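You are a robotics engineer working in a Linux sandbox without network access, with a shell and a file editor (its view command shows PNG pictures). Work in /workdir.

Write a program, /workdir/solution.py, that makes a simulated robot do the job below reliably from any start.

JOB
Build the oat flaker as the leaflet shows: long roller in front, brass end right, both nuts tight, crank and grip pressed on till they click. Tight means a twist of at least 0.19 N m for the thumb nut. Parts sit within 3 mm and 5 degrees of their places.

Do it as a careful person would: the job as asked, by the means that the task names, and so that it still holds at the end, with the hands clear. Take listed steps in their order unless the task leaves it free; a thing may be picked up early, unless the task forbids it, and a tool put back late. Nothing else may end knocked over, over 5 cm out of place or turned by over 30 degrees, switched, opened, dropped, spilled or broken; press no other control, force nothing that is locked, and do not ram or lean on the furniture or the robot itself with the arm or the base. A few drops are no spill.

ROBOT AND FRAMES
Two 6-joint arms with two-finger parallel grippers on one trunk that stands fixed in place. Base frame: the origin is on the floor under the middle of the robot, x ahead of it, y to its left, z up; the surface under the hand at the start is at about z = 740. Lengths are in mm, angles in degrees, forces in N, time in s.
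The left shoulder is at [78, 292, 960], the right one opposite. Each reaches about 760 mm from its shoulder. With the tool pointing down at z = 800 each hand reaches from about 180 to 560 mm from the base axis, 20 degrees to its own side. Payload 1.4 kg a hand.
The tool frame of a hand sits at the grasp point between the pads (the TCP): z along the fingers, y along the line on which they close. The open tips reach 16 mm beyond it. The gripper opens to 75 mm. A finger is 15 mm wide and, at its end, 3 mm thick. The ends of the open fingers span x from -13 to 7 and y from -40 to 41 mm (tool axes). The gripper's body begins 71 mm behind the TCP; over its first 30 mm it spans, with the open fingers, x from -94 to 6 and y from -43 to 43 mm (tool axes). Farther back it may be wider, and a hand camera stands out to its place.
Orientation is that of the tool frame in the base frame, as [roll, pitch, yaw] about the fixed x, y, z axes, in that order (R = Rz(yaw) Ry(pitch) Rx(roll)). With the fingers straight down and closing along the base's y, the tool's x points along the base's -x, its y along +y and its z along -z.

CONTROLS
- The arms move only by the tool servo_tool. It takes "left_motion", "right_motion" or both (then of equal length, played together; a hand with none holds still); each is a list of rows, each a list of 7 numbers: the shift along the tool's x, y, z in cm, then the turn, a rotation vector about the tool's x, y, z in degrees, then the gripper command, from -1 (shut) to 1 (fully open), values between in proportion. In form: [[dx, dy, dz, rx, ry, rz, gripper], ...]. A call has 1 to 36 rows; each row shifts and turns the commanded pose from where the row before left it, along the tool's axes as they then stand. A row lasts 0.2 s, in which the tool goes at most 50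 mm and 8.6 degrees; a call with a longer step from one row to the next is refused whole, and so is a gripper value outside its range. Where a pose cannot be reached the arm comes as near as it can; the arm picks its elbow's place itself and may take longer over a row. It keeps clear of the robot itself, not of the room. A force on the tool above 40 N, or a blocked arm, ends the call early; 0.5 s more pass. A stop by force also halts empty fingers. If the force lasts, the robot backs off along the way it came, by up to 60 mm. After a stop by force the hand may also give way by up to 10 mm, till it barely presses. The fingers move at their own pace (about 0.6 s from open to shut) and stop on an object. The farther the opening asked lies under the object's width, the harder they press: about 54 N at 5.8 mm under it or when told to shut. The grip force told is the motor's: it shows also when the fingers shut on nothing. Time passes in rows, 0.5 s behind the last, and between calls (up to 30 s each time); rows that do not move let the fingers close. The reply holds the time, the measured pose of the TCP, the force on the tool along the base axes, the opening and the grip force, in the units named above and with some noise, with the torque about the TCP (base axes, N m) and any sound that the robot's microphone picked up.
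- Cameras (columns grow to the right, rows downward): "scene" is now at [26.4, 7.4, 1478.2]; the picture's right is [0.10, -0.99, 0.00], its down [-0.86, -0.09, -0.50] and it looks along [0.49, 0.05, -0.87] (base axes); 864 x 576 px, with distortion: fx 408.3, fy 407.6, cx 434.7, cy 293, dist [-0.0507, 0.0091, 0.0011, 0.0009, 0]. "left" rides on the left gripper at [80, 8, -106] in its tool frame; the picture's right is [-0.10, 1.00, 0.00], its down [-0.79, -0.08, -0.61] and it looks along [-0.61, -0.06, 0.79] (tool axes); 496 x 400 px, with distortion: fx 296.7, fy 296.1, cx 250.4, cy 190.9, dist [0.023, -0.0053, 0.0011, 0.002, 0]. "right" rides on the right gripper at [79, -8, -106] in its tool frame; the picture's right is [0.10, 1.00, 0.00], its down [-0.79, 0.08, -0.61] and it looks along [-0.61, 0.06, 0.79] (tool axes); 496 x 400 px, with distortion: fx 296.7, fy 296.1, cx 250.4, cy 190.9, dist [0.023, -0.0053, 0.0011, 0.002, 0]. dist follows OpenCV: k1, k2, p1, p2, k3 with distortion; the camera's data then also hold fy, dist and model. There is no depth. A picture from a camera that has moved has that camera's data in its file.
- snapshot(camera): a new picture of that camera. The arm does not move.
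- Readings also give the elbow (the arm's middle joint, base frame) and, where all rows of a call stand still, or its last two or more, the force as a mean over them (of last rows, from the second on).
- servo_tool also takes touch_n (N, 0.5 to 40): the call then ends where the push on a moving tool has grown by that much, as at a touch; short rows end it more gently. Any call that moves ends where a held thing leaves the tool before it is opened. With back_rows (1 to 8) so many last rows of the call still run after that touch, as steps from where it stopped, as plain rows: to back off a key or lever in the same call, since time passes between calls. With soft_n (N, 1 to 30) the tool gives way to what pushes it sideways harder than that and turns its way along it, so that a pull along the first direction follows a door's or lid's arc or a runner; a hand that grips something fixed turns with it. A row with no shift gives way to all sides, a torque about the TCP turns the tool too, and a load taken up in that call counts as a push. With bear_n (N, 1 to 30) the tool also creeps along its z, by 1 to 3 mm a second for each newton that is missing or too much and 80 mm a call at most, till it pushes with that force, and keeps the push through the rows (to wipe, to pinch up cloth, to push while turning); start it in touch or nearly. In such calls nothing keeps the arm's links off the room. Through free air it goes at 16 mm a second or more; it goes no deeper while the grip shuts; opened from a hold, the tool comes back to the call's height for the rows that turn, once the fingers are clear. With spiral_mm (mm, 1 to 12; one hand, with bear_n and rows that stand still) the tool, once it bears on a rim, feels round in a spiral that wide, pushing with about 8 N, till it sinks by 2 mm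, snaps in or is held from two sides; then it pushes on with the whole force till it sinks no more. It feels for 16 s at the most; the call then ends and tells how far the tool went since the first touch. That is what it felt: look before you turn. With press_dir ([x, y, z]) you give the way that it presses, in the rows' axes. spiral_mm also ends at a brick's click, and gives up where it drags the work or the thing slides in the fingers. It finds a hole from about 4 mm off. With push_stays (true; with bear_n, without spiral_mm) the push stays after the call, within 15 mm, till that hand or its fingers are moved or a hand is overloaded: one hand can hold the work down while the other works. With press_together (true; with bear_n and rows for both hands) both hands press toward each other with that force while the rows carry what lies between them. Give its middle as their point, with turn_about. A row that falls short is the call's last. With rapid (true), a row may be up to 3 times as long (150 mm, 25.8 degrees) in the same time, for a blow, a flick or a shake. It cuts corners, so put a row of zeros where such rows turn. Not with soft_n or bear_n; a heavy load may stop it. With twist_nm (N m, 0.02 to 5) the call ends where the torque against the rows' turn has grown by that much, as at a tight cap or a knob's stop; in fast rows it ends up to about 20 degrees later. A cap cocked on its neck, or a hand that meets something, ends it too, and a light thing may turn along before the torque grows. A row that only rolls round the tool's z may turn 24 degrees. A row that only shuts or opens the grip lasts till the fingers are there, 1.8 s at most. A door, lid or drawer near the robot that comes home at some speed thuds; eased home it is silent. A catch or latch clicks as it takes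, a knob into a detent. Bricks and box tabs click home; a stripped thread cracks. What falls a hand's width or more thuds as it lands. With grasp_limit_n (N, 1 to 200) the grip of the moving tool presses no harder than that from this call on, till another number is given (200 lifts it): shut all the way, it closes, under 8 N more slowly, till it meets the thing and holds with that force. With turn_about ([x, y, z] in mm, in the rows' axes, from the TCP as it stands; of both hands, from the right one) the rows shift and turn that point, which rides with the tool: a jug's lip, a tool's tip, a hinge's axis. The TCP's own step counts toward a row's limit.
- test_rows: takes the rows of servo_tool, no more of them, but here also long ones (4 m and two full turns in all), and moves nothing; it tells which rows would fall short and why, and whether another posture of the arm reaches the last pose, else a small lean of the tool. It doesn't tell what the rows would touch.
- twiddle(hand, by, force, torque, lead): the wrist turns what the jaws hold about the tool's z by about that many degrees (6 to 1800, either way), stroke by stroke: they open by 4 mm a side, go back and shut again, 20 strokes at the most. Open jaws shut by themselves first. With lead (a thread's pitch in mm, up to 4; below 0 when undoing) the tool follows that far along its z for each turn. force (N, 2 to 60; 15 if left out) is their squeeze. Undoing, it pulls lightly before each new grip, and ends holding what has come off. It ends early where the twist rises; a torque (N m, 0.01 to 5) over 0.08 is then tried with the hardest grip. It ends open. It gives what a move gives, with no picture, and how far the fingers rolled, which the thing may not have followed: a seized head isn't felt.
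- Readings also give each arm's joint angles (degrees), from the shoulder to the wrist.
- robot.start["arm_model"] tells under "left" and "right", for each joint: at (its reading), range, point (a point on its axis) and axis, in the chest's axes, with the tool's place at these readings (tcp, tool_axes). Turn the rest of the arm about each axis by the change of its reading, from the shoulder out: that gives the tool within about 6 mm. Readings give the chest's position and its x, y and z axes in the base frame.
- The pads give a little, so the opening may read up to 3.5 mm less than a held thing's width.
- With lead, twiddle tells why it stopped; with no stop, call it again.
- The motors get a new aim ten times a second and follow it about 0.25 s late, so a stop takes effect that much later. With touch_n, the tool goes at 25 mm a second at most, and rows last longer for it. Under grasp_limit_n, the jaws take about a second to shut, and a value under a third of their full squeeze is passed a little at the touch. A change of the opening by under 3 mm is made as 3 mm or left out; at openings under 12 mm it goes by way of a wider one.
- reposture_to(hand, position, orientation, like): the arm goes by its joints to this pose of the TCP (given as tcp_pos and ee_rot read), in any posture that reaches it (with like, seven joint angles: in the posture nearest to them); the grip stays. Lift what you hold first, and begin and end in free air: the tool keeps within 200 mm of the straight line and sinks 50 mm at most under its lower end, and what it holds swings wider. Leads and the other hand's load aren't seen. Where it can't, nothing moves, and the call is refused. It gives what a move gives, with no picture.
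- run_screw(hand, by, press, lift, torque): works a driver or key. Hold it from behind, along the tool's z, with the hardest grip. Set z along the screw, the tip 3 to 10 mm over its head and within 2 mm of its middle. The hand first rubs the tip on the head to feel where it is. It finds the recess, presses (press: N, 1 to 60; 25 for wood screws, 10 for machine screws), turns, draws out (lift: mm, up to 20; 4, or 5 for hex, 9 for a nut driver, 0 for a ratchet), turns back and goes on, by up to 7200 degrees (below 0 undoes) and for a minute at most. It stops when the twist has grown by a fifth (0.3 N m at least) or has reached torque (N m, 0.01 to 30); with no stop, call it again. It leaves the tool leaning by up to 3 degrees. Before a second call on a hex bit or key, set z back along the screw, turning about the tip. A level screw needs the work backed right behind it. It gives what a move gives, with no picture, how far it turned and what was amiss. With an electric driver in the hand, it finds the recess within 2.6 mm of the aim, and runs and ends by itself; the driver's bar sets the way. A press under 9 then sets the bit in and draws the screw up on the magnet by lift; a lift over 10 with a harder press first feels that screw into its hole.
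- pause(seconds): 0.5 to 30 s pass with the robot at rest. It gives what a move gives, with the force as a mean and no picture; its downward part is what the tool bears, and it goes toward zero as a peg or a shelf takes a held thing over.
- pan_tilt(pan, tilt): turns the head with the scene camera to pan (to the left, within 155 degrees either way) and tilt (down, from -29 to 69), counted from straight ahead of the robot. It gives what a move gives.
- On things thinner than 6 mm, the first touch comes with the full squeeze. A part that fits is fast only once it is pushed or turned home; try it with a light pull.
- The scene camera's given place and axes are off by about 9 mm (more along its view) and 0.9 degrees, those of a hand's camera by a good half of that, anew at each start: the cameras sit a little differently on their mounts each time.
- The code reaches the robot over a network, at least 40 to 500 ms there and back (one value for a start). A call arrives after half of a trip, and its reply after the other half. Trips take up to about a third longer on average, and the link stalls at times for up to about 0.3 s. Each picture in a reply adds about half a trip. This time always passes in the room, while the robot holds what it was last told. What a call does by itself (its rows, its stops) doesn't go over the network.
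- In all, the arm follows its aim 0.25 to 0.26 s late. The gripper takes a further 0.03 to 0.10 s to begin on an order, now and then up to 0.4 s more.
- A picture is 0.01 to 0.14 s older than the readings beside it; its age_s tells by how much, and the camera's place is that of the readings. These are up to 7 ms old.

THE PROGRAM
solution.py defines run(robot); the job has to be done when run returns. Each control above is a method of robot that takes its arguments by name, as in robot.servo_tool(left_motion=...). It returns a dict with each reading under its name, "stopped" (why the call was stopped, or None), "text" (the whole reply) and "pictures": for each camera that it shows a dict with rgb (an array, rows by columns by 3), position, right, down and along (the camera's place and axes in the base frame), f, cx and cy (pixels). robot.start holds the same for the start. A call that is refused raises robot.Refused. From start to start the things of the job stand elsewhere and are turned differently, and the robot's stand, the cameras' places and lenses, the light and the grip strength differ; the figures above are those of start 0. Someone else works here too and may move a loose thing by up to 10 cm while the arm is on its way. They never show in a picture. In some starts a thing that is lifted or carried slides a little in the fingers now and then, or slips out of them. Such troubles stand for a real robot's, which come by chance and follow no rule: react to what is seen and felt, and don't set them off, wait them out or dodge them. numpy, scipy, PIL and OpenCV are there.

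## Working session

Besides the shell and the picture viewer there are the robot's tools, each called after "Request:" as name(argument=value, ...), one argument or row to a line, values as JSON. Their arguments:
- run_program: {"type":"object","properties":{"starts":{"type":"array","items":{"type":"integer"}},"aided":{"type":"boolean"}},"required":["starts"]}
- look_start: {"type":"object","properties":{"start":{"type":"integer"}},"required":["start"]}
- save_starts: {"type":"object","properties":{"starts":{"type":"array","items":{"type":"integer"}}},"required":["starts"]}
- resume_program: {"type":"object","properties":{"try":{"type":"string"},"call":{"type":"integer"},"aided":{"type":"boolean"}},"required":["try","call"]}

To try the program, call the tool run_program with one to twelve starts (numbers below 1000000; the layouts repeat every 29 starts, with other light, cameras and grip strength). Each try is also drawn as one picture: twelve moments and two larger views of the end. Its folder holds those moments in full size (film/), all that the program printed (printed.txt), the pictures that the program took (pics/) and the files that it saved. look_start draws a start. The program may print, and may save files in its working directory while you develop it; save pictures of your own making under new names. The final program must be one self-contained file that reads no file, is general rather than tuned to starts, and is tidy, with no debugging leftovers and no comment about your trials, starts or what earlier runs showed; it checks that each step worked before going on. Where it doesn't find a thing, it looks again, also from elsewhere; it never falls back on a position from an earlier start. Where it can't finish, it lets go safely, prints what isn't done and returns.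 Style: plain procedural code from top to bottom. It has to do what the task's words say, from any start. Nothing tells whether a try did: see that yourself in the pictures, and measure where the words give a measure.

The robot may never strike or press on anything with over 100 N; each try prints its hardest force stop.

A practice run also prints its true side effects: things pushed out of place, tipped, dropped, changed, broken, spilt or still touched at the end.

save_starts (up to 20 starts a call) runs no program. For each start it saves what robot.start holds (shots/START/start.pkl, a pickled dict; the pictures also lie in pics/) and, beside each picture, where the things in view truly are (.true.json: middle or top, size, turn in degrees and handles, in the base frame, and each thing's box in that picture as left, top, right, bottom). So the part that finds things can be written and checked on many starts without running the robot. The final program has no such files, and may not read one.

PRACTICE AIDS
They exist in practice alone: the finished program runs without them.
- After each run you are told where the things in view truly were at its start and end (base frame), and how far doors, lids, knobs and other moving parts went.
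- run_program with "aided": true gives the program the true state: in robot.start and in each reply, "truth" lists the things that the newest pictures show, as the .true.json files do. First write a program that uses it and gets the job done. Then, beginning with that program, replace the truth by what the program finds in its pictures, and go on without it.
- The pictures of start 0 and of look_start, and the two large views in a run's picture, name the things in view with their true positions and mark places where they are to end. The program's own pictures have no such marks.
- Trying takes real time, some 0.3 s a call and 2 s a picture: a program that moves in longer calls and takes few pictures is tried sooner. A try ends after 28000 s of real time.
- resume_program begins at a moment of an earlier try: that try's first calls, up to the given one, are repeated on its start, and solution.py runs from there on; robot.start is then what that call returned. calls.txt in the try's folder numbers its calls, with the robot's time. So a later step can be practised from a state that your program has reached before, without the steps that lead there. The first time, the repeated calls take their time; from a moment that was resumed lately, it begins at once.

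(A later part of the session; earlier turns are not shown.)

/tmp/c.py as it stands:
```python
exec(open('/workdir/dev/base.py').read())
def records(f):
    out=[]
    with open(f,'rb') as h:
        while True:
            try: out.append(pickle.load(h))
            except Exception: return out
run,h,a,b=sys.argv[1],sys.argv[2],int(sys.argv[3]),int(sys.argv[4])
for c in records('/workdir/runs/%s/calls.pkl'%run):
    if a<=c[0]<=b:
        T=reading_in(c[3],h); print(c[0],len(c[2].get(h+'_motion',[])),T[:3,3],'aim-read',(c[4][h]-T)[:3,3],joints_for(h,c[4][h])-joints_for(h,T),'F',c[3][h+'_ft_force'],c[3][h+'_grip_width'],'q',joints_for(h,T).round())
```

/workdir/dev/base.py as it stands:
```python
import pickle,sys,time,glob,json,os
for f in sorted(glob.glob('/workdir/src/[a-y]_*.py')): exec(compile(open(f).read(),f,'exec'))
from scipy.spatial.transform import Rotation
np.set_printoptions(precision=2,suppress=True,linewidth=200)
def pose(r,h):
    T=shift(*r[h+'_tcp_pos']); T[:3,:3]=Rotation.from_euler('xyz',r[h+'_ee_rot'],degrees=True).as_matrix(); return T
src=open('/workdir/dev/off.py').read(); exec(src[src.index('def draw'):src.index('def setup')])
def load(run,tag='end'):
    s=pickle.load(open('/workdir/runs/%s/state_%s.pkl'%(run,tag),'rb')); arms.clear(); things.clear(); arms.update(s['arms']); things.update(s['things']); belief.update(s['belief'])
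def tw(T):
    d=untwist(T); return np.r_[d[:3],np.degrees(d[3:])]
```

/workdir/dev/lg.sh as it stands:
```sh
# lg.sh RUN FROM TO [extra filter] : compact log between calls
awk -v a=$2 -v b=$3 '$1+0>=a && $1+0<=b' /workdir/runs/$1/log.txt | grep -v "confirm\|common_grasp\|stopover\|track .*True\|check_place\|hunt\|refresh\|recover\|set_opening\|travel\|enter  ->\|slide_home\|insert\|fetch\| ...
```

```bash
cd /workdir && ls runs | tail -15; for d in runs/024*; do echo == $d; grep -E "TIGHTEN|SWING" $d/log.txt | awk '{print substr($0,1,110)}' | tail -12; done 2>/dev/null | head -150
```

```text
023_start77
023_start82
023_start85
024_start107
024_start108
024_start109
024_start110
024_start112
024_start113
024_start87
024_start88
024_start93
024_start96
024_start98
024_start99
== runs/024_start107
 725  1989  TIGHTEN 710 0.07 [ 0.2  0.1  0.1  0.6 -0.3  3.4] [-0.8  0.6 -0.4] 23.7
 726  1990  TIGHTEN 770 0.07 [ 0.2 -0.1 -0.1  0.6 -0.5  3.7] [-1.3  0.6  0.8] 23.7
 740  2029  TIGHTEN 650 0.18 [ 1.2  0.4 -0.3  0.3  0.   2. ] [-1.6 -0.8 -0.2] 23.5
 741  2031  TIGHTEN 710 0.27 [ 0.1 -0.  -0.   0.3 -0.1  1.8] [-1.4 -0.2  0.6] 23.5
 742  2033  TIGHTEN 770 0.27 [ 0.1 -0.  -0.   0.4 -0.1  2.3] [-1.4 -1.2 -0.9] 23.5
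 743  2035  TIGHTEN 830 0.31 [ 0.1 -0.   0.1  0.4 -0.1  2.2] [-1.9 -1.2  0.6] 23.5
 744  2037  TIGHTEN 890 0.33 [-0.1 -0.1 -0.1  0.4 -0.1  2.4] [0.8 1.7 0.1] 23.5
 745  2039  TIGHTEN 950 0.35 [ 0.4  0.1 -0.1  0.5  0.   2.9] [ 0.2  0.8 -0.2] 23.5
 808  2177  SWING [ 87.2 -18.5 100.2   2.    0.4   0.1] on long [87.6  0.1 -0.   2.   0.4  0.4]
 839  2257  SWING [ 84.2 -18.9 100.3   1.2   0.6  -0.2] on long [87.8  0.1  0.   1.2  0.6  0.1]
 870  2332  SWING [ 84.5 -18.8 100.3   1.5   0.3  -0.4] on long [87.9  0.1  0.   1.5  0.4 -0.1]
 897  2401  SWING [ 84.2 -18.9 100.3   1.    0.9  -0.8] on long [88.2  0.  -0.1  1.   1.  -0.5]
== runs/024_start108
 554  1323  TIGHTEN 890 0.35 [0.2 0.1 0.3 0.4 0.  2.5] [ 2.   0.6 -0.1] 23.8
 555  1325  TIGHTEN 950 0.40 [0.  0.1 0.  0.4 0.  2.5] [1.5 0.9 0.4] 23.8
 733  1818  TIGHTEN 650 0.26 [ 0.8  0.8 -0.3  0.3 -0.1  2. ] [ 0.4  1.7 -0.1] 23.7
 734  1819  TIGHTEN 710 0.25 [ 0.2 -0.  -0.1  0.5 -0.2  2.2] [ 2.9 -1.2  1.4] 23.7
 735  1821  TIGHTEN 770 0.28 [ 0.2  0.2 -0.   0.6 -0.3  2.8] [ 2.3 -0.6  0.5] 23.6
 736  1823  TIGHTEN 830 0.30 [-0.1  0.4  0.3  0.3 -0.2  2.4] [-1.6  2.1  0.4] 23.6
 737  1824  TIGHTEN 890 0.38 [ 0.  -0.2  0.   0.5 -0.1  2.7] [ 2.2 -0.7 -1. ] 23.6
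 738  1826  TIGHTEN 950 0.38 [-0.4 -0.  -0.   0.6 -0.2  2.8] [ 2.6 -1.3  1.1] 23.6
 784  1918  SWING [ 86.4 -18.8 100.3   1.6   0.8  -0.5] on long [88.1 -0.3 -0.   1.5  0.9 -0.1]
 814  1987  SWING [ 84.3 -18.7 100.3   1.2   1.   -0.4] on long [87.9 -0.1 -0.   1.2  1.1 -0. ]
 844  2056  SWING [ 84.5 -18.5 100.5   1.1   0.1  -0.4] on long [87.4  0.1 -0.   1.1  0.3 -0. ]
 872  2120  SWING [ 84.5 -18.7 100.4   1.1   0.4  -0.7] on long [87.2  0.  -0.   1.1  0.6 -0.3]
== runs/024_start109
 551  1328  TIGHTEN 830 0.37 [ 0.   0.   0.   0.2 -0.2  1.9] [-0.4  0.8  0.6] 23.6
 552  1330  TIGHTEN 890 0.37 [-0.1  0.1  0.   0.3 -0.2  2.2] [ 0.5  0.6 -0.5] 23.6
 665  1676  TIGHTEN 650 0.16 [ 1.7  0.6  0.1 -0.1 -0.3  2.6] [ 0.6  0.7 -0.1] 23.6
 666  1678  TIGHTEN 710 0.19 [ 0.3  0.3  0.2  0.3 -0.2  2.5] [-1.6  1.6 -1. ] 23.6
 667  1680  TIGHTEN 770 0.22 [ 0.2 -0.   0.1  0.4 -0.2  2.6] [ 2.1 -0.5  2.4] 23.6
 668  1681  TIGHTEN 830 0.34 [-0.   0.2  0.1  0.3 -0.4  2.3] [-1.   1.9  0.4] 23.6
 669  1683  TIGHTEN 890 0.40 [ 0.2 -0.2  0.   0.3 -0.3  2.6] [0.5 0.9 1.2] 23.6
 670  1685  TIGHTEN 950 0.39 [ 0.1  0.2 -0.1  0.4 -0.6  2.6] [-0.1  0.8  0.4] 23.6
 730  1804  SWING [ 85.9 -18.1  99.5   1.8   0.9  -0.4] on long [87.2 -0.4 -0.1  1.7  0.5 -0.5]
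 759  1870  SWING [ 84.3 -17.9 100.    1.9   1.    0.1] on long [86.7 -0.1  0.   1.8  0.7 -0. ]
 788  1936  SWING [ 84.4 -18.1  99.9   1.7   1.5  -0.5] on long [86.7 -0.2 -0.1  1.7  1.3 -0.5]
 814  1997  SWING [ 84.5 -18.1 100.2   1.6   1.2  -0.5] on long [86.8 -0.1 -0.   1.5  1.1 -0.5]
== runs/024_start110
 704  1958  TIGHTEN 650 0.20 [ 1.8 -0.2 -0.5  0.3 -0.   1.9] [-0.8 -0.5  0.1] 23.8
 705  1960  TIGHTEN 710 0.22 [-0.   0.1  0.   0.3 -0.1  1.9] [-0.2  0.5 -0.3] 23.8
 706  1962  TIGHTEN 770 0.21 [-0.2  0.2  0.1  0.5 -0.3  2.1] [-0.3  0.2  0.2] 23.8
 707  1964  TIGHTEN 830 0.28 [-0.3  0.   0.1  0.3 -0.2  2.4] [0.6 0.1 0.1] 23.8
 708  1966  TIGHTEN 890 0.28 [-0.2  0.1  0.1  0.3 -0.1  2.6] [-1.8  2.4 -0.2] 23.8
 709  1968  TIGHTEN 950 0.32 [-0.3  0.1 -0.   0.4 -0.1  2.5] [-2.   2.5  0.6] 23.8
 710  1970  TIGHTEN 1010 0.36 [-0.1  0.2  0.   0.4  0.2  3. ] [-2.2  3.3 -0.4] 23.8
 711  1972  TIGHTEN 1070 0.31 [ 0.   0.3 -0.1  0.6 -0.1  3.4] [2.7 0.2 1.4] 23.8
 772  2109  SWING [ 87.4 -19.  100.4   3.    0.6  -0.2] on long [89.3 -0.2 -0.   2.9  1.   0.2]
 802  2187  SWING [ 84.2 -18.5 100.3   1.3   0.5  -0.6] on long [88.8  0.3  0.   1.3  0.8 -0.2]
 827  2247  SWING [ 84.7 -18.6 100.4   1.1  -0.1  -0.3] on long [89.2  0.2  0.   1.2  0.2  0.2]
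 854  2320  SWING [ 84.6 -18.6 100.3   1.2  -0.   -0.6] on long [89.3  0.2  0.   1.2  0.3 -0.2]
== runs/024_start112
 644  1621  TIGHTEN 650 0.23 [ 0.9  0.6  0.1  0.3 -0.2  1.7] [-2.4  1.8 -0.3] 23.5
 645  1623  TIGHTEN 710 0.28 [ 0.1  0.1 -0.   0.3 -0.2  1.5] [-1.8  1.4  0.1] 23.5
 646  1625  TIGHTEN 770 0.32 [ 0.1  0.1 -0.1  0.4 -0.4  1.8] [0.5 0.7 0.4] 23.5
 647  1626  TIGHTEN 830 0.34 [-0.  -0.1  0.   0.5 -0.4  2.3] [ 1.8 -1.1  1.1] 23.5
 648  1628  TIGHTEN 890 0.37 [ 0.3  0.2 -0.   0.4 -0.3  2.4] [ 0.9  0.2 -0.3] 23.5
 696  1732  SWING [ 85.4 -18.6 100.1  -3.6  -0.1   0.7] on long [84.9 -0.1  0.1 -3.6 -0.2  1.1]
 727  1800  SWING [ 84.2 -18.6 100.2  -1.9   0.6  -1. ] on long [86.7 -0.  -0.  -2.   0.6 -0.6]
 753  1857  SWING [ 84.  -18.8 100.2  -3.    0.6  -0.1] on long [86.4 -0.1 -0.  -3.   0.7  0.4]
 781  1923  SWING [ 84.2 -18.7 100.2  -3.1   0.5  -0.7] on long [86.5 -0.1 -0.  -3.1  0.5 -0.2]
 792  1945  SWING [ 84.2 -18.8 100.2  -3.    0.5  -0.2] on long [86.5 -0.1 -0.  -3.   0.5  0.3]
 803  1967  SWING [ 84.2 -18.8 100.2  -3.    0.5  -0.4] on long [86.4 -0.1 -0.  -3.   0.6  0.1]
 814  1989  SWING [ 84.3 -18.8 100.3  -2.9   0.4   0. ] on long [86.5 -0.1 -0.  -2.9  0.4  0.6]
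== runs/024_start113
 699  1752  TIGHTEN 650 0.04 [ 1.1  0.5  0.1  0.5 -0.   3.5] [ 0.9 -0.3  0.6] 23.6
 700  1754  TIGHTEN 710 0.03 [ 0.2  0.2 -0.1  0.7 -0.2  3.7] [ 0.1  0.7 -0.3] 23.5
 701  1755  TIGHTEN 770 0.00 [-0.1  0.1 -0.1  0.9 -0.3  3.7] [2.5 3.5 1.9] 23.5
 715  1790  TIGHTEN 650 0.18 [ 1.2  0.4 -0.1  0.4  0.1  2.4] [ 1.7  1.2 -0.1] 23.5
 716  1791  TIGHTEN 710 0.24 [ 0.1  0.1  0.1  0.3 -0.   2.3] [ 0.2  0.7 -0.7] 23.5
 717  1793  TIGHTEN 770 0.29 [ 0.1  0.  -0.1  0.4 -0.1  2.3] [1.2 1.3 0.3] 23.5
 718  1794  TIGHTEN 830 0.34 [ 0.  -0.   0.1  0.3 -0.   2.5] [-2.8 -1.6 -0.4] 23.5
 719  1796  TIGHTEN 890 0.39 [ 0.1  0.2 -0.1  0.4 -0.1  2.6] [-0.4  0.9 -0.1] 23.5
 770  1899  SWING [ 86.4 -18.9 100.    0.8   1.    0.5] on long [87.1  0.1  0.   0.8  1.1  0.8]
 800  1970  SWING [ 84.1 -18.9 100.    0.7   0.7   0.2] on long [86.9  0.1 -0.   0.7  0.9  0.5]
 994  2397  SWING [ 83.8 -18.6  99.6   0.2   0.1  -0.6] on long [85.5 -0.1 -0.   0.5  0.2 -0.4]
1024  2469  SWING [ 83.5 -18.8  99.5  -0.3   0.6  -0.4] on long [85.  -0.2 -0.1 -0.1  0.6 -0.2]
== runs/024_start87
 672  1642  TIGHTEN 710 0.24 [ 0.1  0.1  0.   0.4 -0.1  2.3] [-0.2 -0.2 -0.5] 23.4
 673  1643  TIGHTEN 770 0.26 [-0.  -0.1  0.   0.4  0.   2.4] [-0.1 -0.1  0. ] 23.4
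 674  1645  TIGHTEN 830 0.30 [ 0.   0.  -0.   0.6 -0.1  2.8] [ 0.2  0.5 -0.6] 23.4
 675  1646  TIGHTEN 890 0.34 [ 0.   0.  -0.   0.5  0.   2.6] [ 1.1 -1.2  0.5] 23.4
 676  1648  TIGHTEN 950 0.40 [ 0.   0.2  0.   0.5 -0.1  2.9] [-0.4  0.7  0.5] 23.4
 724  1750  SWING [ 85.9 -17.9  99.9  -2.6  -0.9   0.3] on long [88.2 -0.1  0.3 -2.6 -1.1  0.3]
 753  1815  SWING [ 83.6 -18.   99.7  -2.5   0.7   0.2] on long [87.9 -0.1 -0.  -2.5  0.6  0.3]
 781  1874  SWING [ 83.9 -18.4 100.   -2.7   0.6  -0.5] on long [88.1 -0.2  0.  -2.7  0.6 -0.3]
 810  1943  SWING [ 84.  -18.4 100.1  -2.7   0.7  -0.3] on long [88.  -0.1 -0.  -2.6  0.8 -0.1]
 821  1965  SWING [ 84.  -18.4 100.2  -2.7   0.8  -0.1] on long [87.9 -0.1 -0.  -2.6  0.9  0.1]
 831  1983  SWING [ 84.1 -18.6 100.3  -2.5   0.4  -0.8] on long [88.  -0.2 -0.  -2.5  0.5 -0.6]
 842  2004  SWING [ 84.2 -18.9 100.3  -2.3   0.6  -1.3] on long [88.  -0.3 -0.1 -2.3  0.8 -0.9]
== runs/024_start88
 775  1987  TIGHTEN 650 0.18 [ 1.3  0.7 -0.2  0.5 -0.1  2.6] [1.9 2.3 1.6] 23.6
 776  1988  TIGHTEN 710 0.18 [ 0.1  0.4  0.1  0.4 -0.1  2.9] [-1.1  0.5  0.5] 23.6
 777  1990  TIGHTEN 770 0.19 [ 0.   0.   0.   0.6 -0.2  3. ] [-0.6  0.5 -0.1] 23.6
 778  1992  TIGHTEN 830 0.22 [ 0.1 -0.  -0.   0.5 -0.1  3. ] [0.7 1.1 0.5] 23.6
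 779  1994  TIGHTEN 890 0.27 [ 0.1 -0.  -0.   0.5 -0.6  3.1] [-0.4  2.1  0.2] 23.6
 780  1996  TIGHTEN 950 0.31 [ 0.1  0.4  0.2  0.4 -0.6  3.2] [-1.9 -1.5 -0.4] 23.6
 781  1997  TIGHTEN 1010 0.34 [-0.  -0.1  0.1  0.5 -0.5  3.1] [-1.7  0.   0.7] 23.6
 782  1999  TIGHTEN 1070 0.39 [ 0.1  0.1  0.1  0.5 -0.6  3.1] [-1.4 -0.1 -0.6] 23.6
 845  2137  SWING [ 86.  -16.9  98.6  -0.4   0.6   0.1] on long [87.9 -0.5 -0.1 -0.3 -0.1 -0.9]
 874  2206  SWING [ 83.  -17.8  99.2  -0.5   0.5  -0.2] on long [88.1 -0.3 -0.  -0.3 -0.  -0.8]
 899  2262  SWING [ 82.8 -17.9  99.2  -1.7   1.4   0.5] on long [87.8 -0.3 -0.  -1.5  0.9  0. ]
 926  2327  SWING [ 83.2 -18.3  99.6  -1.5   1.    0.2] on long [88.  -0.3 -0.  -1.3  0.6 -0.2]
== runs/024_start93
 781  1890  TIGHTEN 1010 0.19 [ 0.4  0.2  0.1  0.6 -0.2  3.9] [1.3 0.8 0.6] 24.0
 782  1892  TIGHTEN 1070 0.21 [-0.1  0.2  0.   0.7 -0.3  4.4] [ 2.2  0.9 -0.2] 23.5
 783  1893  TIGHTEN 1130 0.25 [-0.5 -0.2  0.1  0.7 -0.5  4.1] [ 3.7 -1.4  0.3] 23.5
 784  1895  TIGHTEN 1190 0.43 [-0.3  0.2  0.   0.7 -0.4  4. ] [ 1.9 -0.7  0.3] 23.5
 785  1897  TIGHTEN 1250 0.38 [-0.3  0.2  0.1  0.6 -0.6  4.4] [-0.2  2.1  1. ] 23.5
 832  1990  SWING [ 86.8 -18.2 100.   -4.4   0.8  -0.2] on long [86.4  0.1 -0.  -4.3  0.9  0.1]
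 862  2060  SWING [ 84.2 -18.4 100.2  -4.1   0.9  -0.2] on long [86.2  0.1 -0.  -4.   1.1  0.1]
 888  2118  SWING [ 84.1 -18.3 100.2  -4.2   0.8  -0.3] on long [86.2  0.1 -0.  -4.   1.  -0.1]
 917  2183  SWING [ 84.6 -18.6 100.3  -4.2   0.1  -0.2] on long [86.6 -0.   0.  -4.   0.3  0.1]
 928  2204  SWING [ 84.6 -18.7 100.4  -4.2   0.5  -0.6] on long [86.5 -0.   0.  -4.   0.7 -0.2]
 938  2223  SWING [ 84.6 -18.6 100.4  -4.1   0.6  -0.6] on long [86.5  0.  -0.  -3.9  0.8 -0.3]
 948  2242  SWING [ 84.4 -18.6 100.4  -4.2   0.6  -0.3] on long [86.4  0.1 -0.  -4.   0.8 -0. ]
== runs/024_start96
 701  1869  TIGHTEN 770 0.22 [-0.1  0.1  0.   0.4 -0.2  2.1] [1.  0.1 0.4] 24.0
 702  1871  TIGHTEN 830 0.28 [ 0.  -0.   0.   0.5 -0.2  2.9] [0.1 1.2 0.1] 24.0
 703  1873  TIGHTEN 890 0.23 [ 0.2  0.3  0.1  0.5 -0.2  3.5] [-0.9  2.2 -0.1] 24.0
 704  1874  TIGHTEN 950 0.18 [ 0.6  0.1 -0.1  0.7 -0.3  4. ] [0.6 1.5 0.3] 23.8
 705  1876  TIGHTEN 1010 0.22 [ 0.  -0.   0.   0.6 -0.4  3.9] [1.  0.6 0.5] 23.5
 706  1878  TIGHTEN 1070 0.33 [-0.3 -0.  -0.   0.7 -0.3  4.1] [ 2.6 -1.9  0.7] 23.5
 707  1880  TIGHTEN 1130 0.36 [-0.1  0.3  0.1  0.6 -0.3  3.9] [-0.5  1.5 -1.9] 23.5
 708  1882  TIGHTEN 1190 0.35 [ 0.2 -0.2 -0.1  0.6 -0.3  4.5] [ 2.8 -0.9  1.4] 23.5
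 775  2025  SWING [ 88.  -18.4 100.3  -0.3   0.2  -0.1] on long [87.5  0.2  0.  -0.3  0.4  0.1]
 805  2100  SWING [ 84.5 -18.3 100.4  -0.2   0.8  -0.3] on long [86.9  0.2  0.  -0.2  1.  -0.1]
 836  2171  SWING [ 84.6 -18.5 100.5  -0.    0.4  -0.4] on long [87.   0.  -0.  -0.1  0.7 -0.2]
 863  2240  SWING [ 84.5 -18.6 100.5  -1.5   0.5   0.4] on long [86.9 -0.1 -0.  -1.6  0.7  0.6]
== runs/024_start98
 652  1714  TIGHTEN 830 0.32 [ 0.2  0.1 -0.1  0.4 -0.   2.5] [ 1.2  1.3 -0.1] 23.9
 653  1716  TIGHTEN 890 0.30 [ 0.3  0.4 -0.5  0.6  0.1  2.9] [ 1.4 -0.2  0.4] 23.9
 654  1718  TIGHTEN 950 0.21 [-0.1  0.2  0.   0.6 -0.1  3.6] [ 2.7 -1.3  0.5] 23.9
 655  1720  TIGHTEN 1010 0.23 [-0.3  0.2  0.   0.7 -0.4  3.9] [ 1.7 -0.2 -0.1] 23.6
 656  1722  TIGHTEN 1070 0.34 [-0.5 -0.3  0.4  0.7 -0.4  3.5] [ 4.2 -1.1  1.8] 23.6
 657  1723  TIGHTEN 1130 0.41 [-0.2  0.1  0.   0.7 -0.2  3.8] [2.1 0.  0.5] 23.6
 658  1725  TIGHTEN 1190 0.38 [-0.4  0.   0.   0.8 -0.3  4.4] [ 2.2 -0.3  1. ] 23.6
 733  1888  SWING [ 85.6 -17.9  99.5  -3.7   0.8  -0.5] on long [87.   0.1  0.  -3.7  0.4 -0.7]
 763  1961  SWING [ 83.6 -18.5  99.6  -4.3   0.6  -0.6] on long [87.1 -0.  -0.  -4.3  0.3 -0.6]
 792  2029  SWING [ 83.5 -18.7  99.8  -3.1   1.2  -0.6] on long [86.9 -0.  -0.  -3.   0.9 -0.5]
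 819  2097  SWING [ 84.  -18.9 100.1  -3.6   0.5   0. ] on long [87.4 -0.   0.  -3.5  0.4  0.2]
 829  2118  SWING [ 83.9 -19.1 100.2  -1.7   1.3  -0.6] on long [87.1 -0.1 -0.  -1.6  1.2 -0.4]
== runs/024_start99
 854  2176  TIGHTEN 710 0.24 [ 0.  -0.1 -0.1  0.4 -0.1  2.1] [-0.2  1.7  0. ] 23.6
 855  2177  TIGHTEN 770 0.27 [-0.   0.4  0.3  0.4 -0.3  2.5] [-2.1 -1.  -0.6] 23.6
 856  2179  TIGHTEN 830 0.34 [ 0.   0.1 -0.   0.4 -0.2  2.2] [-1.1  0.9  0.1] 23.6
 857  2181  TIGHTEN 890 0.32 [-0.1 -0.2  0.1  0.6 -0.2  2.5] [-0.6  1.4 -0.4] 23.6
 858  2183  TIGHTEN 950 0.37 [ 0.1  0.1 -0.1  0.5 -0.3  2.6] [-0.3  1.  -0.4] 23.6
 936  2348  SWING [ 86.7 -18.6  99.8  -4.2   1.    0.7] on long [88.2  0.1  0.  -4.2  0.7  0.9]
```

```bash
cd /workdir && ls runs/024_start93; cat dev/cr.py; python3 dev/cr.py crank "024"; W=170 bash dev/lg.sh 024_start93 915 950
```

```text
calls.pkl
calls.txt
film
film.png
log.txt
looks.pkl
pics
printed.txt
solution.py
state_00.pkl
state_01.pkl
state_02.pkl
state_03.pkl
state_04.pkl
state_05.pkl
state_06.pkl
state_07.pkl
state_08.pkl
state_09.pkl
state_10.pkl
state_11.pkl
state_12.pkl
state_13.pkl
state_14.pkl
state_15.pkl
state_16.pkl
state_17.pkl
state_18.pkl
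state_19.pkl
state_end.pkl
__name__='x'; exec(open('/workdir/dev/ov.py').read())
import re
part=sys.argv[1]
for f in sorted(glob.glob('/workdir/runs/%s_*/log.txt'%sys.argv[2])):
    run=f.split('/')[-2]; L=open(f).read().split('\n'); R=None
    for i,l in enumerate(L):
        w=l.split()
        if len(w)>3 and w[2]=='take' and w[3]==part: take=l
        if len(w)>3 and w[2]=='let_go' and w[3]=='<%s>'%part:
            R=R or records('/workdir/runs/%s/looks.pkl'%run); c=int(w[0]); r=[r for r in R if r['call']<=c and part in r['things'] and r['things'][part][2] in HANDS][-1]
            B=r['cam']@r['things']['base'][1]; C=r['cam']@r['things'][part][1]; h=r['things'][part][2]; T=r['tool'][h]
            G=inv(C)@T; ang=tw(inv(B)@C)[3]
            last=[x for x in L[i-14:i] if 'lead' in x][-1]; rel=[x for x in L[i-6:i] if 'off [' in x][-1]
            nxt=[x for x in L[i:i+70] if 'SWING' in x or 'MISHAP' in x][0]; snd=[x.split()[0]+x.split('heard:')[1] for x in L[i-12:i+8] if 'heard:' in x]
            print(run[-7:].replace('start',''),c,h[0],'ang %3.0f'%ang,'at',G[:3,3].round(),'y',G[:3,1].round(1),'z',G[:3,2].round(1),take.split('open')[1][:2],'h',re.sub(' +',' ',rel.split('off')[1])[:18],'F',re.sub(' +',' ',last.split('F')[-1]),snd,'=>',re.sub(' +',' ',nxt[11:])[:27])
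tart107 804 r ang  90 at [  5.  13. -22.] y [-1.  0. -0.] z [-0.  -1.  -0.3] 26 h  [ 0.4 -0.5 0.8] r F  [-2. -2. -1.]  [] =>  SWING [ 87.2 -18.5 100.2 2
tart108 780 r ang  90 at [  5.  12. -21.] y [-1. -0.  0.] z [ 0.  -1.  -0.3] 26 h  [2.4 0.2 0.2] rot F  [-1. -1. -1.]  [] =>  SWING [ 86.4 -18.8 100.3 1
tart109 726 r ang  90 at [  5.  12. -23.] y [-1. -0. -0.] z [ 0.  -1.  -0.3] 26 h  [ 0.1 -0.7 0.5] r F  [-1. -2. 0.]  [] =>  SWING [ 85.9 -18.1 99.5 1.
tart110 768 r ang  90 at [  5.  12. -21.] y [-1. -0. -0.] z [ 0.  -1.  -0.3] 26 h  [ 3. -0.1 -0.3] r F  [-3. -2. -0.]  [] =>  SWING [ 87.4 -19. 100.4 3.
tart112 692 l ang  90 at [  5.  12. -19.] y [-1. -0. -0.] z [ 0.  -0.9 -0.5] 26 h  [0.1 1.2 0.6] rot F  [ 2. -2. 1.]  [] =>  SWING [ 85.4 -18.6 100.1 -
tart113 766 r ang  90 at [  5.  12. -20.] y [-1. -0. -0.] z [ 0.  -1.  -0.3] 26 h  [ 1.1 0.6 -0.4] r F  [ 2. 1. -1.]  [] =>  SWING [ 86.4 -18.9 100. 0.
87 720 l ang  90 at [  5.  11. -21.] y [-1. -0.  0.] z [ 0.  -1.  -0.2] 26 h  [ 2.5 -1.4 0.7] r F  [-4. 1. -1.]  [] =>  SWING [ 85.9 -17.9 99.9 -2
88 841 r ang  90 at [  5.  11. -19.] y [-1. -0.  0.] z [-0.  -0.9 -0.5] 26 h  [ 1.2 -1.2 1.9] r F  [4. 2. 0.]  [] =>  SWING [ 86. -16.9 98.6 -0.
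93 828 r ang  90 at [  5.  13. -24.] y [-1.  0. -0.] z [-0. -1. -0.] 26 h  [0.6 0.4 1. ] rot F  [-1. -1. -0.]  [] =>  SWING [ 86.8 -18.2 100. -4
96 771 r ang  90 at [  5.  12. -23.] y [-1.  0. -0.] z [-0.  -1.  -0.3] 26 h  [ 0.9 -0. 1.1] ro F  [-0. -1. -0.]  [] =>  SWING [ 88. -18.4 100.3 -0
98 729 r ang  90 at [  5.  12. -20.] y [-1. -0.  0.] z [ 0.  -1.  -0.3] 26 h  [ 1.1 -0.3 0.7] r F  [-0. -0. 0.]  [] =>  SWING [ 85.6 -17.9 99.5 -3
99 932 r ang  90 at [  5.  12. -22.] y [-1.  0.  0.] z [-0.  -1.  -0.3] 26 h  [2.6 0.2 0.1] rot F  [-1. -0. -1.]  [] =>  SWING [ 86.7 -18.6 99.8 -4
 915 2177 find_swing 
 915 2177 look_at right [396. -38. 816.] 240 35
 917 2183 look_at 
 917 2183 find_among crank long ([86. 0. 0.],[86. 0. 0.],[86. 0. 0.],[86. 0. 0.]) 2..0 True 
 917 2183 SWING [84.6 -18.6 100.3 -4.2 0.1 -0.2] on long [86.6 -0. 0. -4. 0.3 0.1]
 917 2183 find_swing 
 917 2183 find_among grip crank ([12. 0. -63.],[10. 0. -63.],[15. 0. -63.],[20. 0. -63.]) 2..0 True 
 917 2183 reach_for base [right g351 open37 cost1.4 way[-2. -23. 39.]] [133. -19. 43.]
 918 2186 is_in_place right base
 919 2186 is_in_place True 
 920 2190 is_in_place right base
 921 2190 is_in_place True 
 926 2202 find_swing 
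 926 2202 look_at right [396. -37. 816.] 240 35
 928 2204 look_at 
 928 2204 find_among crank long ([87. 0. 0.],[87. 0. 0.],[87. 0. 0.],[87. 0. 0.]) 2..0 True 
 928 2204 SWING [84.6 -18.7 100.4 -4.2 0.5 -0.6] on long [86.5 -0. 0. -4. 0.7 -0.2]
 928 2204 find_swing 
 928 2204 reach_for base [right g351 open37 cost1.4 way[-2. -23. 39.]] [133. -19. 43.]
 929 2208 is_in_place right base
 930 2208 is_in_place True 
 931 2212 is_in_place right base
 932 2212 is_in_place True 
 936 2221 find_swing 
 936 2221 look_at right [395. -37. 816.] 240 35
 938 2223 look_at 
 938 2223 find_among crank long ([86. 0. 0.],[86. 0. 0.],[86. 0. 0.],[86. 0. 0.]) 2..0 True 
 938 2223 SWING [84.6 -18.6 100.4 -4.1 0.6 -0.6] on long [86.5 0. -0. -3.9 0.8 -0.3]
 938 2223 find_swing 
 938 2223 reach_for base [right g351 open37 cost1.4 way[-2. -23. 39.]] [133. -19. 43.]
 939 2226 is_in_place right base
 940 2226 is_in_place True 
 941 2230 is_in_place right base
 942 2230 is_in_place True 
 946 2240 find_swing 
 946 2240 look_at right [395. -37. 816.] 240 35
 948 2242 look_at 
 948 2242 find_among crank long ([86. 0. 0.],[86. 0. 0.],[86. 0. 0.],[86. 0. 0.]) 2..0 True 
 948 2242 SWING [84.4 -18.6 100.4 -4.2 0.6 -0.3] on long [86.4 0.1 -0. -4. 0.8 -0. ]
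 948 2242 find_swing 
 949 2242 find_among grip crank ([10. 0. -63.],[13. 0. -63.],[16. 0. -63.],[22. 0. -63.]) 1..0 True 
 949 2242 ==== DONE 15 426s
```

```bash
cd /workdir; cat dev/wrap.py
```

```text
# ================= dev wrapper (not part of the final program)
import pickle, time, traceback, base64, zlib, os
np.set_printoptions(precision=1, suppress=True, linewidth=250)
DEV = dict(depth=0, calls=0, view=None, t=0.0, f=None, truth=None)
def log(*a):
    if DEV["f"] is None: DEV["f"] = open("log.txt", "w")
    print("%4d %5.0f %s%s" % (DEV["calls"], DEV["t"], " " * DEV["depth"], " ".join(map(str, a))), file=DEV["f"], flush=True)
def tw(T):
    d = untwist(T); return np.r_[d[:3], np.degrees(d[3:])]
def flush_view():
    v = DEV["view"]
    if v is None: return
    DEV["view"] = None
    try:
        back = inv(camera_of(v))
        rec = dict(call=v["call"], snap=DEV["snaps"], rides=v["rides"], mount=v["mount"], cam=camera_of(v), truth=v["truth"], lens={k: v[k] for k in ("f", "fy", "cx", "cy", "dist")},
                   things={n: (t["kind"], back @ where(n), t["parent"]) for n, t in things.items() if t["found"]},
                   width={h: arms[h]["width"] for h in HANDS}, tool={h: where(h) for h in HANDS}, reading={h: arms[h]["reading"] for h in HANDS})
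        with open("looks.pkl", "ab") as f: pickle.dump(rec, f)
    except Exception: traceback.print_exc()
class Spy:
    def __init__(s, r): s.r = r; s.start = r.start; s.Refused = r.Refused
    def __getattr__(s, k):
        f = getattr(s.r, k)
        def g(**kw):
            flush_view()
            out = f(**kw); DEV["calls"] += 1; DEV["snaps"] = DEV.get("snaps", 0) + (k == "snapshot"); DEV["t"] = out.get("time_s", DEV["t"]); DEV["truth"] = out.get("truth")
            if k not in ("snapshot", "servo_tool") or out.get("stopped") or "out of reach" in out["text"] or out.get("heard"):
                log("CALL", k, {a: b for a, b in kw.items() if "motion" not in a}, "|", " ".join(l for l in out["text"].split("\n") if not l.startswith(("left_", "right_", "chest", "head", "time_s")))[:700])
            if k != "snapshot":
                with open("calls.pkl", "ab") as f2: pickle.dump((DEV["calls"], k, kw, {a: b for a, b in out.items() if a not in ("pictures", "truth")}, {h: arms[h]["aim"] for h in arms}), f2)
            return out
        return g
def short(a):
    if isinstance(a, Spy): return ""
    if isinstance(a, dict) and "rgb" in a: return ""
    if isinstance(a, dict) and "side" in a: return "[%s side%d h%d]" % (a["hand"], a["side"], a["height"])
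    if isinstance(a, dict) and "opening" in a: return "[%s g%d open%.0f cost%.1f way%s]" % (a["hand"], a.get("g", -1), a["opening"], a.get("cost", 0), np.round(a["way"]))
    if isinstance(a, dict) and "host" in a: return "<%s>" % a["name"]
    if isinstance(a, dict) and "merit" in a: return "q%.2f c%.2f m%.2f" % (a["quality"], a.get("colour", 0), a["merit"])
    if isinstance(a, dict): return str({k: round(float(v), 2) for k, v in a.items()}) if all(np.isscalar(v) and not isinstance(v, str) for v in a.values()) else "{..}"
    if isinstance(a, np.ndarray) and a.ndim == 1 and a.size > 3: return "%.0f..%.0f" % (a[0], a[-1])
    if isinstance(a, list) and len(a) > 6 and np.isscalar(a[0]): return "%.0f*%d" % (a[0], len(a))
    if isinstance(a, np.ndarray): return str(np.round(a[:3, 3])) if a.shape == (4, 4) else str(np.round(a)) if a.size < 4 else ""
    if isinstance(a, (list, tuple, set)): return "(" + ",".join(short(x) for x in list(a)[:4]) + ")"
    return "%.1f" % a if isinstance(a, float) else str(a)
def fit_state(fit):
    T = inv(where(fit["host"]) @ fit["local"]) @ where(fit["name"]); R = fit["local"][:3, :3]; d = tw(T); a = arms[fit["hand"]]
    return "off %s rot %s F %s" % (R @ d[:3], R @ d[3:], np.round(a["force"]))
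def trace(name, enter=True):
    f = globals().get(name)
    if f is None: return
    def g(*a, **kw):
        t0 = time.process_time(); args = " ".join(filter(None, map(short, a)))
        if enter: log(name, args); DEV["depth"] += 1
        try: out = f(*a, **kw)
        finally: DEV["depth"] -= enter
        dt = time.process_time() - t0
        fit = [x for x in a if isinstance(x, dict) and "host" in x and things[x["name"]]["parent"] in HANDS]
        if not enter or out is not None or fit: log(name, args if not enter else "", "->", short(out) if out is not None else "", fit_state(fit[0]) if fit else "", "(%.0fs)" % dt if dt > 2 else "")
        return out
    globals()[name] = g
for _n in "survey refresh hunt take set_down move_aside fetch insert let_go check_seated".split() + EXTRA_TRACE: trace(_n)
for _n in "search travel push inspect common_grasp stopover set_opening".split() + EXTRA_LEAF: trace(_n, False)
_look, _track, _confirm = look, track, confirm
def look(robot, camera):
    v = _look(robot, camera); v["call"] = DEV["calls"]; v["truth"] = DEV["truth"]; DEV["view"] = v; return v
def track(view, name, mover, *a, **kw):
    b = inv(camera_of(view)) @ where(name); out = _track(view, name, mover, *a, **kw)
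    log("track", name, out, " ".join(DEV.get("j", [])[-2:]), "moved", tw(inv(b) @ inv(camera_of(view)) @ where(name))); return out
_judged = judged
def judged(*a, **kw):
    f = _judged(*a, **kw); DEV["j"] = DEV.get("j", [])[-1:] + ["m%.2f/q%.2f/L%d/s%.0f" % (f["merit"], f["quality"], f["length"], f.get("strain", 0))]; return f
def confirm(view, names, *a, **kw):
    out = _confirm(view, names, *a, **kw)
    if out: log("confirm", " ".join("%s:%.2f" % (n.replace(" ", ""), m) for n, m in out.items()))
    return out
def after_tight(robot, hand): pass
def save_state(tag):
    pickle.dump(dict(arms=arms, things=things, belief=belief, calls=DEV["calls"]), open("state_%s.pkl" % tag, "wb"))
def load_state(robot):
    s = pickle.loads(zlib.decompress(base64.b85decode(STATE)))
    arms.update(s["arms"]); things.update(s["things"]); belief.update(s["belief"]); DEV["calls"] = s["calls"]; belief.setdefault("clicked", False)
    for a in arms.values(): a.setdefault("exit", None); a.setdefault("trail", np.zeros(6))
    for t in things.values(): t.setdefault("vouched", False)
_run, _begin, _survey = run, begin, survey
def _marked(k, step):
    def g(robot, *a):
        if not FIRST <= k <= LAST: return
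        log("==== STEP", k, STEPS[k][0]); t0 = time.time()
        try: step(robot, *a)
        except Exception as e:
            if not isinstance(e, (Mishap, robot.Refused)): log(traceback.format_exc()); print(traceback.format_exc()[-300:])
            log("MISHAP", e); DEV["mis", k] = DEV.get(("mis", k), 0) + 1
            if DEV["mis", k] > (int(MOST) if "did not click" not in str(e) else 0):
                raise RuntimeError("too many mishaps: %s" % e)
            raise Mishap(str(e))
        log("==== DONE", k, "%.0fs" % (time.time() - t0)); save_state("%02d" % (k + 1)); DEV["done"] = k
    return g
def run(robot):
    global begin, survey, STEPS
    robot = Spy(robot); t0 = time.time()
    if STATE: begin, survey = load_state, lambda robot: None
    else:
        def survey(robot): _survey(robot); save_state("00")
    ALL = [(s[0], _marked(k, s[1]), *s[2:]) for k, s in enumerate(STEPS)]
    names = STEPS
    class Part(list):
        def __iter__(s): return iter(ALL[FIRST:LAST + 1])
    STEPS = Part(names)
    try: (AFTER or _run)(robot)
    except Exception:
        log(traceback.format_exc()); print(traceback.format_exc()[-500:])
    flush_view(); save_state("end")
    print("last step done", DEV.get("done"), "calls", DEV["calls"], "real %.0f cpu %.0f sim %.0f" % (time.time() - t0, time.process_time(), DEV["t"]))
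```

```bash
cd /workdir && python3 /tmp/c.py 024_start93 right 917 927; cat runs/024_start93/printed.txt | tail -30 | cut -c1-400; python3 dev/ov.py 024_start93 3 520 917:grip:110 921 928:grip:110
```

```text
918 6 [372.2 -82.9 813.6] aim-read [1.27 0.57 6.8 ] [-0.17 -1.63  1.02 -0.96 -0.39 -0.16] F [5.4, 1.9, -0.9] 37.5 q [ 28.  27.  99.  40. -28. -53.]
920 13 [373.9 -71.9 805.4] aim-read [2.49 0.67 5.48] [-0.13 -0.86  0.04 -0.12 -0.07  0.15] F [-1.7, -1.2, 0.2] 37.5 q [ 29.  27. 101.  35. -29. -52.]
922 14 [376.  -58.6 783.5] aim-read [2.13 0.74 4.51] [-0.07 -0.79  0.23 -0.36  0.01  0.16] F [-0.6, -0.5, 0.5] 37.5 q [ 30.  32.  99.  31. -28. -50.]
923 11 [376.4 -59.4 783. ] aim-read [1.37 1.41 4.24] [-0.03 -0.79  0.38 -0.55 -0.26  0.1 ] F [3.0, 1.6, -1.6] 37.5 q [ 30.  32.  99.  31. -28. -50.]
924 3 [375.8 -58.6 783. ] aim-read [1.97 0.61 4.24] [-0.18 -0.8   0.41 -0.6  -0.24  0.16] F [-0.6, 0.4, -0.4] 21.5 q [ 31.  32.  99.  31. -28. -50.]
925 3 [375.8 -58.7 783. ] aim-read [1.97 0.71 4.24] [-0.17 -0.77  0.35 -0.52 -0.27  0.06] F [-0.9, -0.2, -0.6] 37.5 q [ 31.  32.  99.  31. -28. -50.]
926 6 [374.3 -79.3 820.2] aim-read [ 1.39 -0.76  5.93] [-0.39 -1.26  0.61 -0.35 -0.49 -0.31] F [1.5, 1.5, -0.5] 37.5 q [ 28.  25.  99.  39. -28. -53.]
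927 7 [ 377.1 -101.2  898.2] aim-read [ 1.35  2.26 -1.65] [ 0.37  1.17 -1.36  0.67  0.58  0.63] F [-1.5, -2.1, -1.0] 75.0 q [ 34.  33.  67.  81.  -4. -39.]
cheek: the left hand met something
cheek: the left hand met something
cheek: the left hand met something
cheek: the left hand met something
cheek: the left hand met something
cheek: the left hand met something
cheek: the left hand met something
cheek: the left hand met something
cheek: the left hand met something
bearing: stopped in row 5 (left hand): the held thing left the tool; the commanded pose is now the measured one
bearing: the bearing 3 was not where it had been seen
done
last step done 18 calls 1076 real 4470 cpu 217 sim 2526
```

View /tmp/m.png

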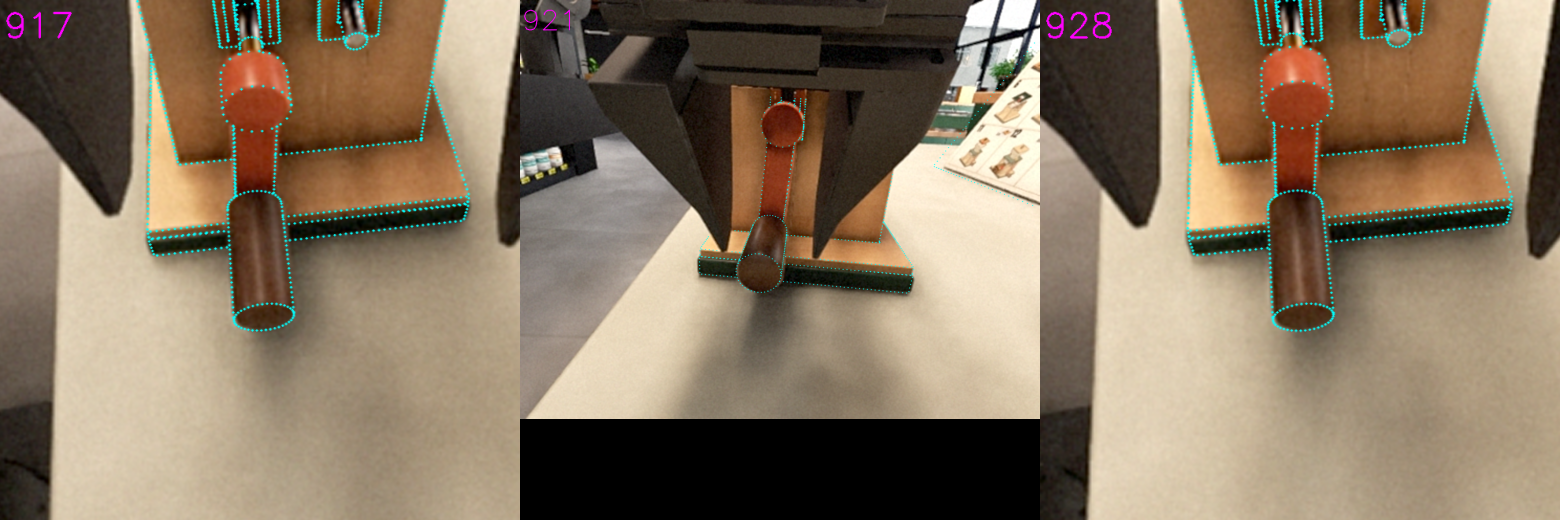

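```bash
cd /workdir && for d in runs/02[2-4]_*; do echo -n "$d: "; grep SWING $d/log.txt | sed 's/.*SWING \[//; s/\].*//' | awk '{printf "%s ", $4}'; echo; done
```

```text
runs/022_start32: 
runs/022_start33: -4. -3.8 
runs/022_start34: -0.1 -0.3 -0.7 -0.6 
runs/022_start36: 2.7 1.9 1. 1. 1.1 
runs/022_start37: -4.1 -2.9 
runs/022_start42: -0.4 0.1 -1. -0.9 
runs/022_start45: -3.7 -2.7 -2.9 -4. 
runs/022_start46: 0.8 0.3 0.3 0. 
runs/022_start47: 1.6 1.3 1. 0.9 
runs/022_start56: 
runs/022_start57: -4. -3.4 -2.8 -2.8 
runs/022_start60: 2.5 1.9 2.3 2.1 
runs/023_start61: -1.3 -1.7 -2.1 -2.2 
runs/023_start62: -4.2 -4.6 -4. -5.1 
runs/023_start65: -3.2 -0.1 -1.1 -2.6 
runs/023_start66: 1. 1.2 1.8 0.3 
runs/023_start68: 1.6 1.4 1. 0.6 
runs/023_start69: -4.1 -3.2 -2.7 -2.8 
runs/023_start72: -3.9 -4.2 4.4 -4.1 -4.4 
runs/023_start73: 0.3 0. -0.4 -0.3 
runs/023_start74: -0.7 -0.4 -0.9 -0.2 
runs/023_start77: -2.3 -2.3 -2.4 -2.6 
runs/023_start82: -2.6 -1.7 -1.7 -0.6 -1.8 
runs/023_start85: -0.2 -0.1 -0.3 -0.2 
runs/024_start107: 2. 1.2 1.5 1. 
runs/024_start108: 1.6 1.2 1.1 1.1 
runs/024_start109: 1.8 1.9 1.7 1.6 
runs/024_start110: 3. 1.3 1.1 1.2 
runs/024_start112: -3.6 -1.9 -3. -3.1 -3. -3. -2.9 
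runs/024_start113: 0.8 0.7 0.2 -0.3 
runs/024_start87: -2.6 -2.5 -2.7 -2.7 -2.7 -2.5 -2.3 
runs/024_start88: -0.4 -0.5 -1.7 -1.5 
runs/024_start93: -4.4 -4.1 -4.2 -4.2 -4.2 -4.1 -4.2 
runs/024_start96: -0.3 -0.2 -0. -1.5 
runs/024_start98: -3.7 -4.3 -3.1 -3.6 -1.7 
runs/024_start99: -4.2 -3.3 -4.3 -2.8 -4.5 -4.2 -2.6 
```

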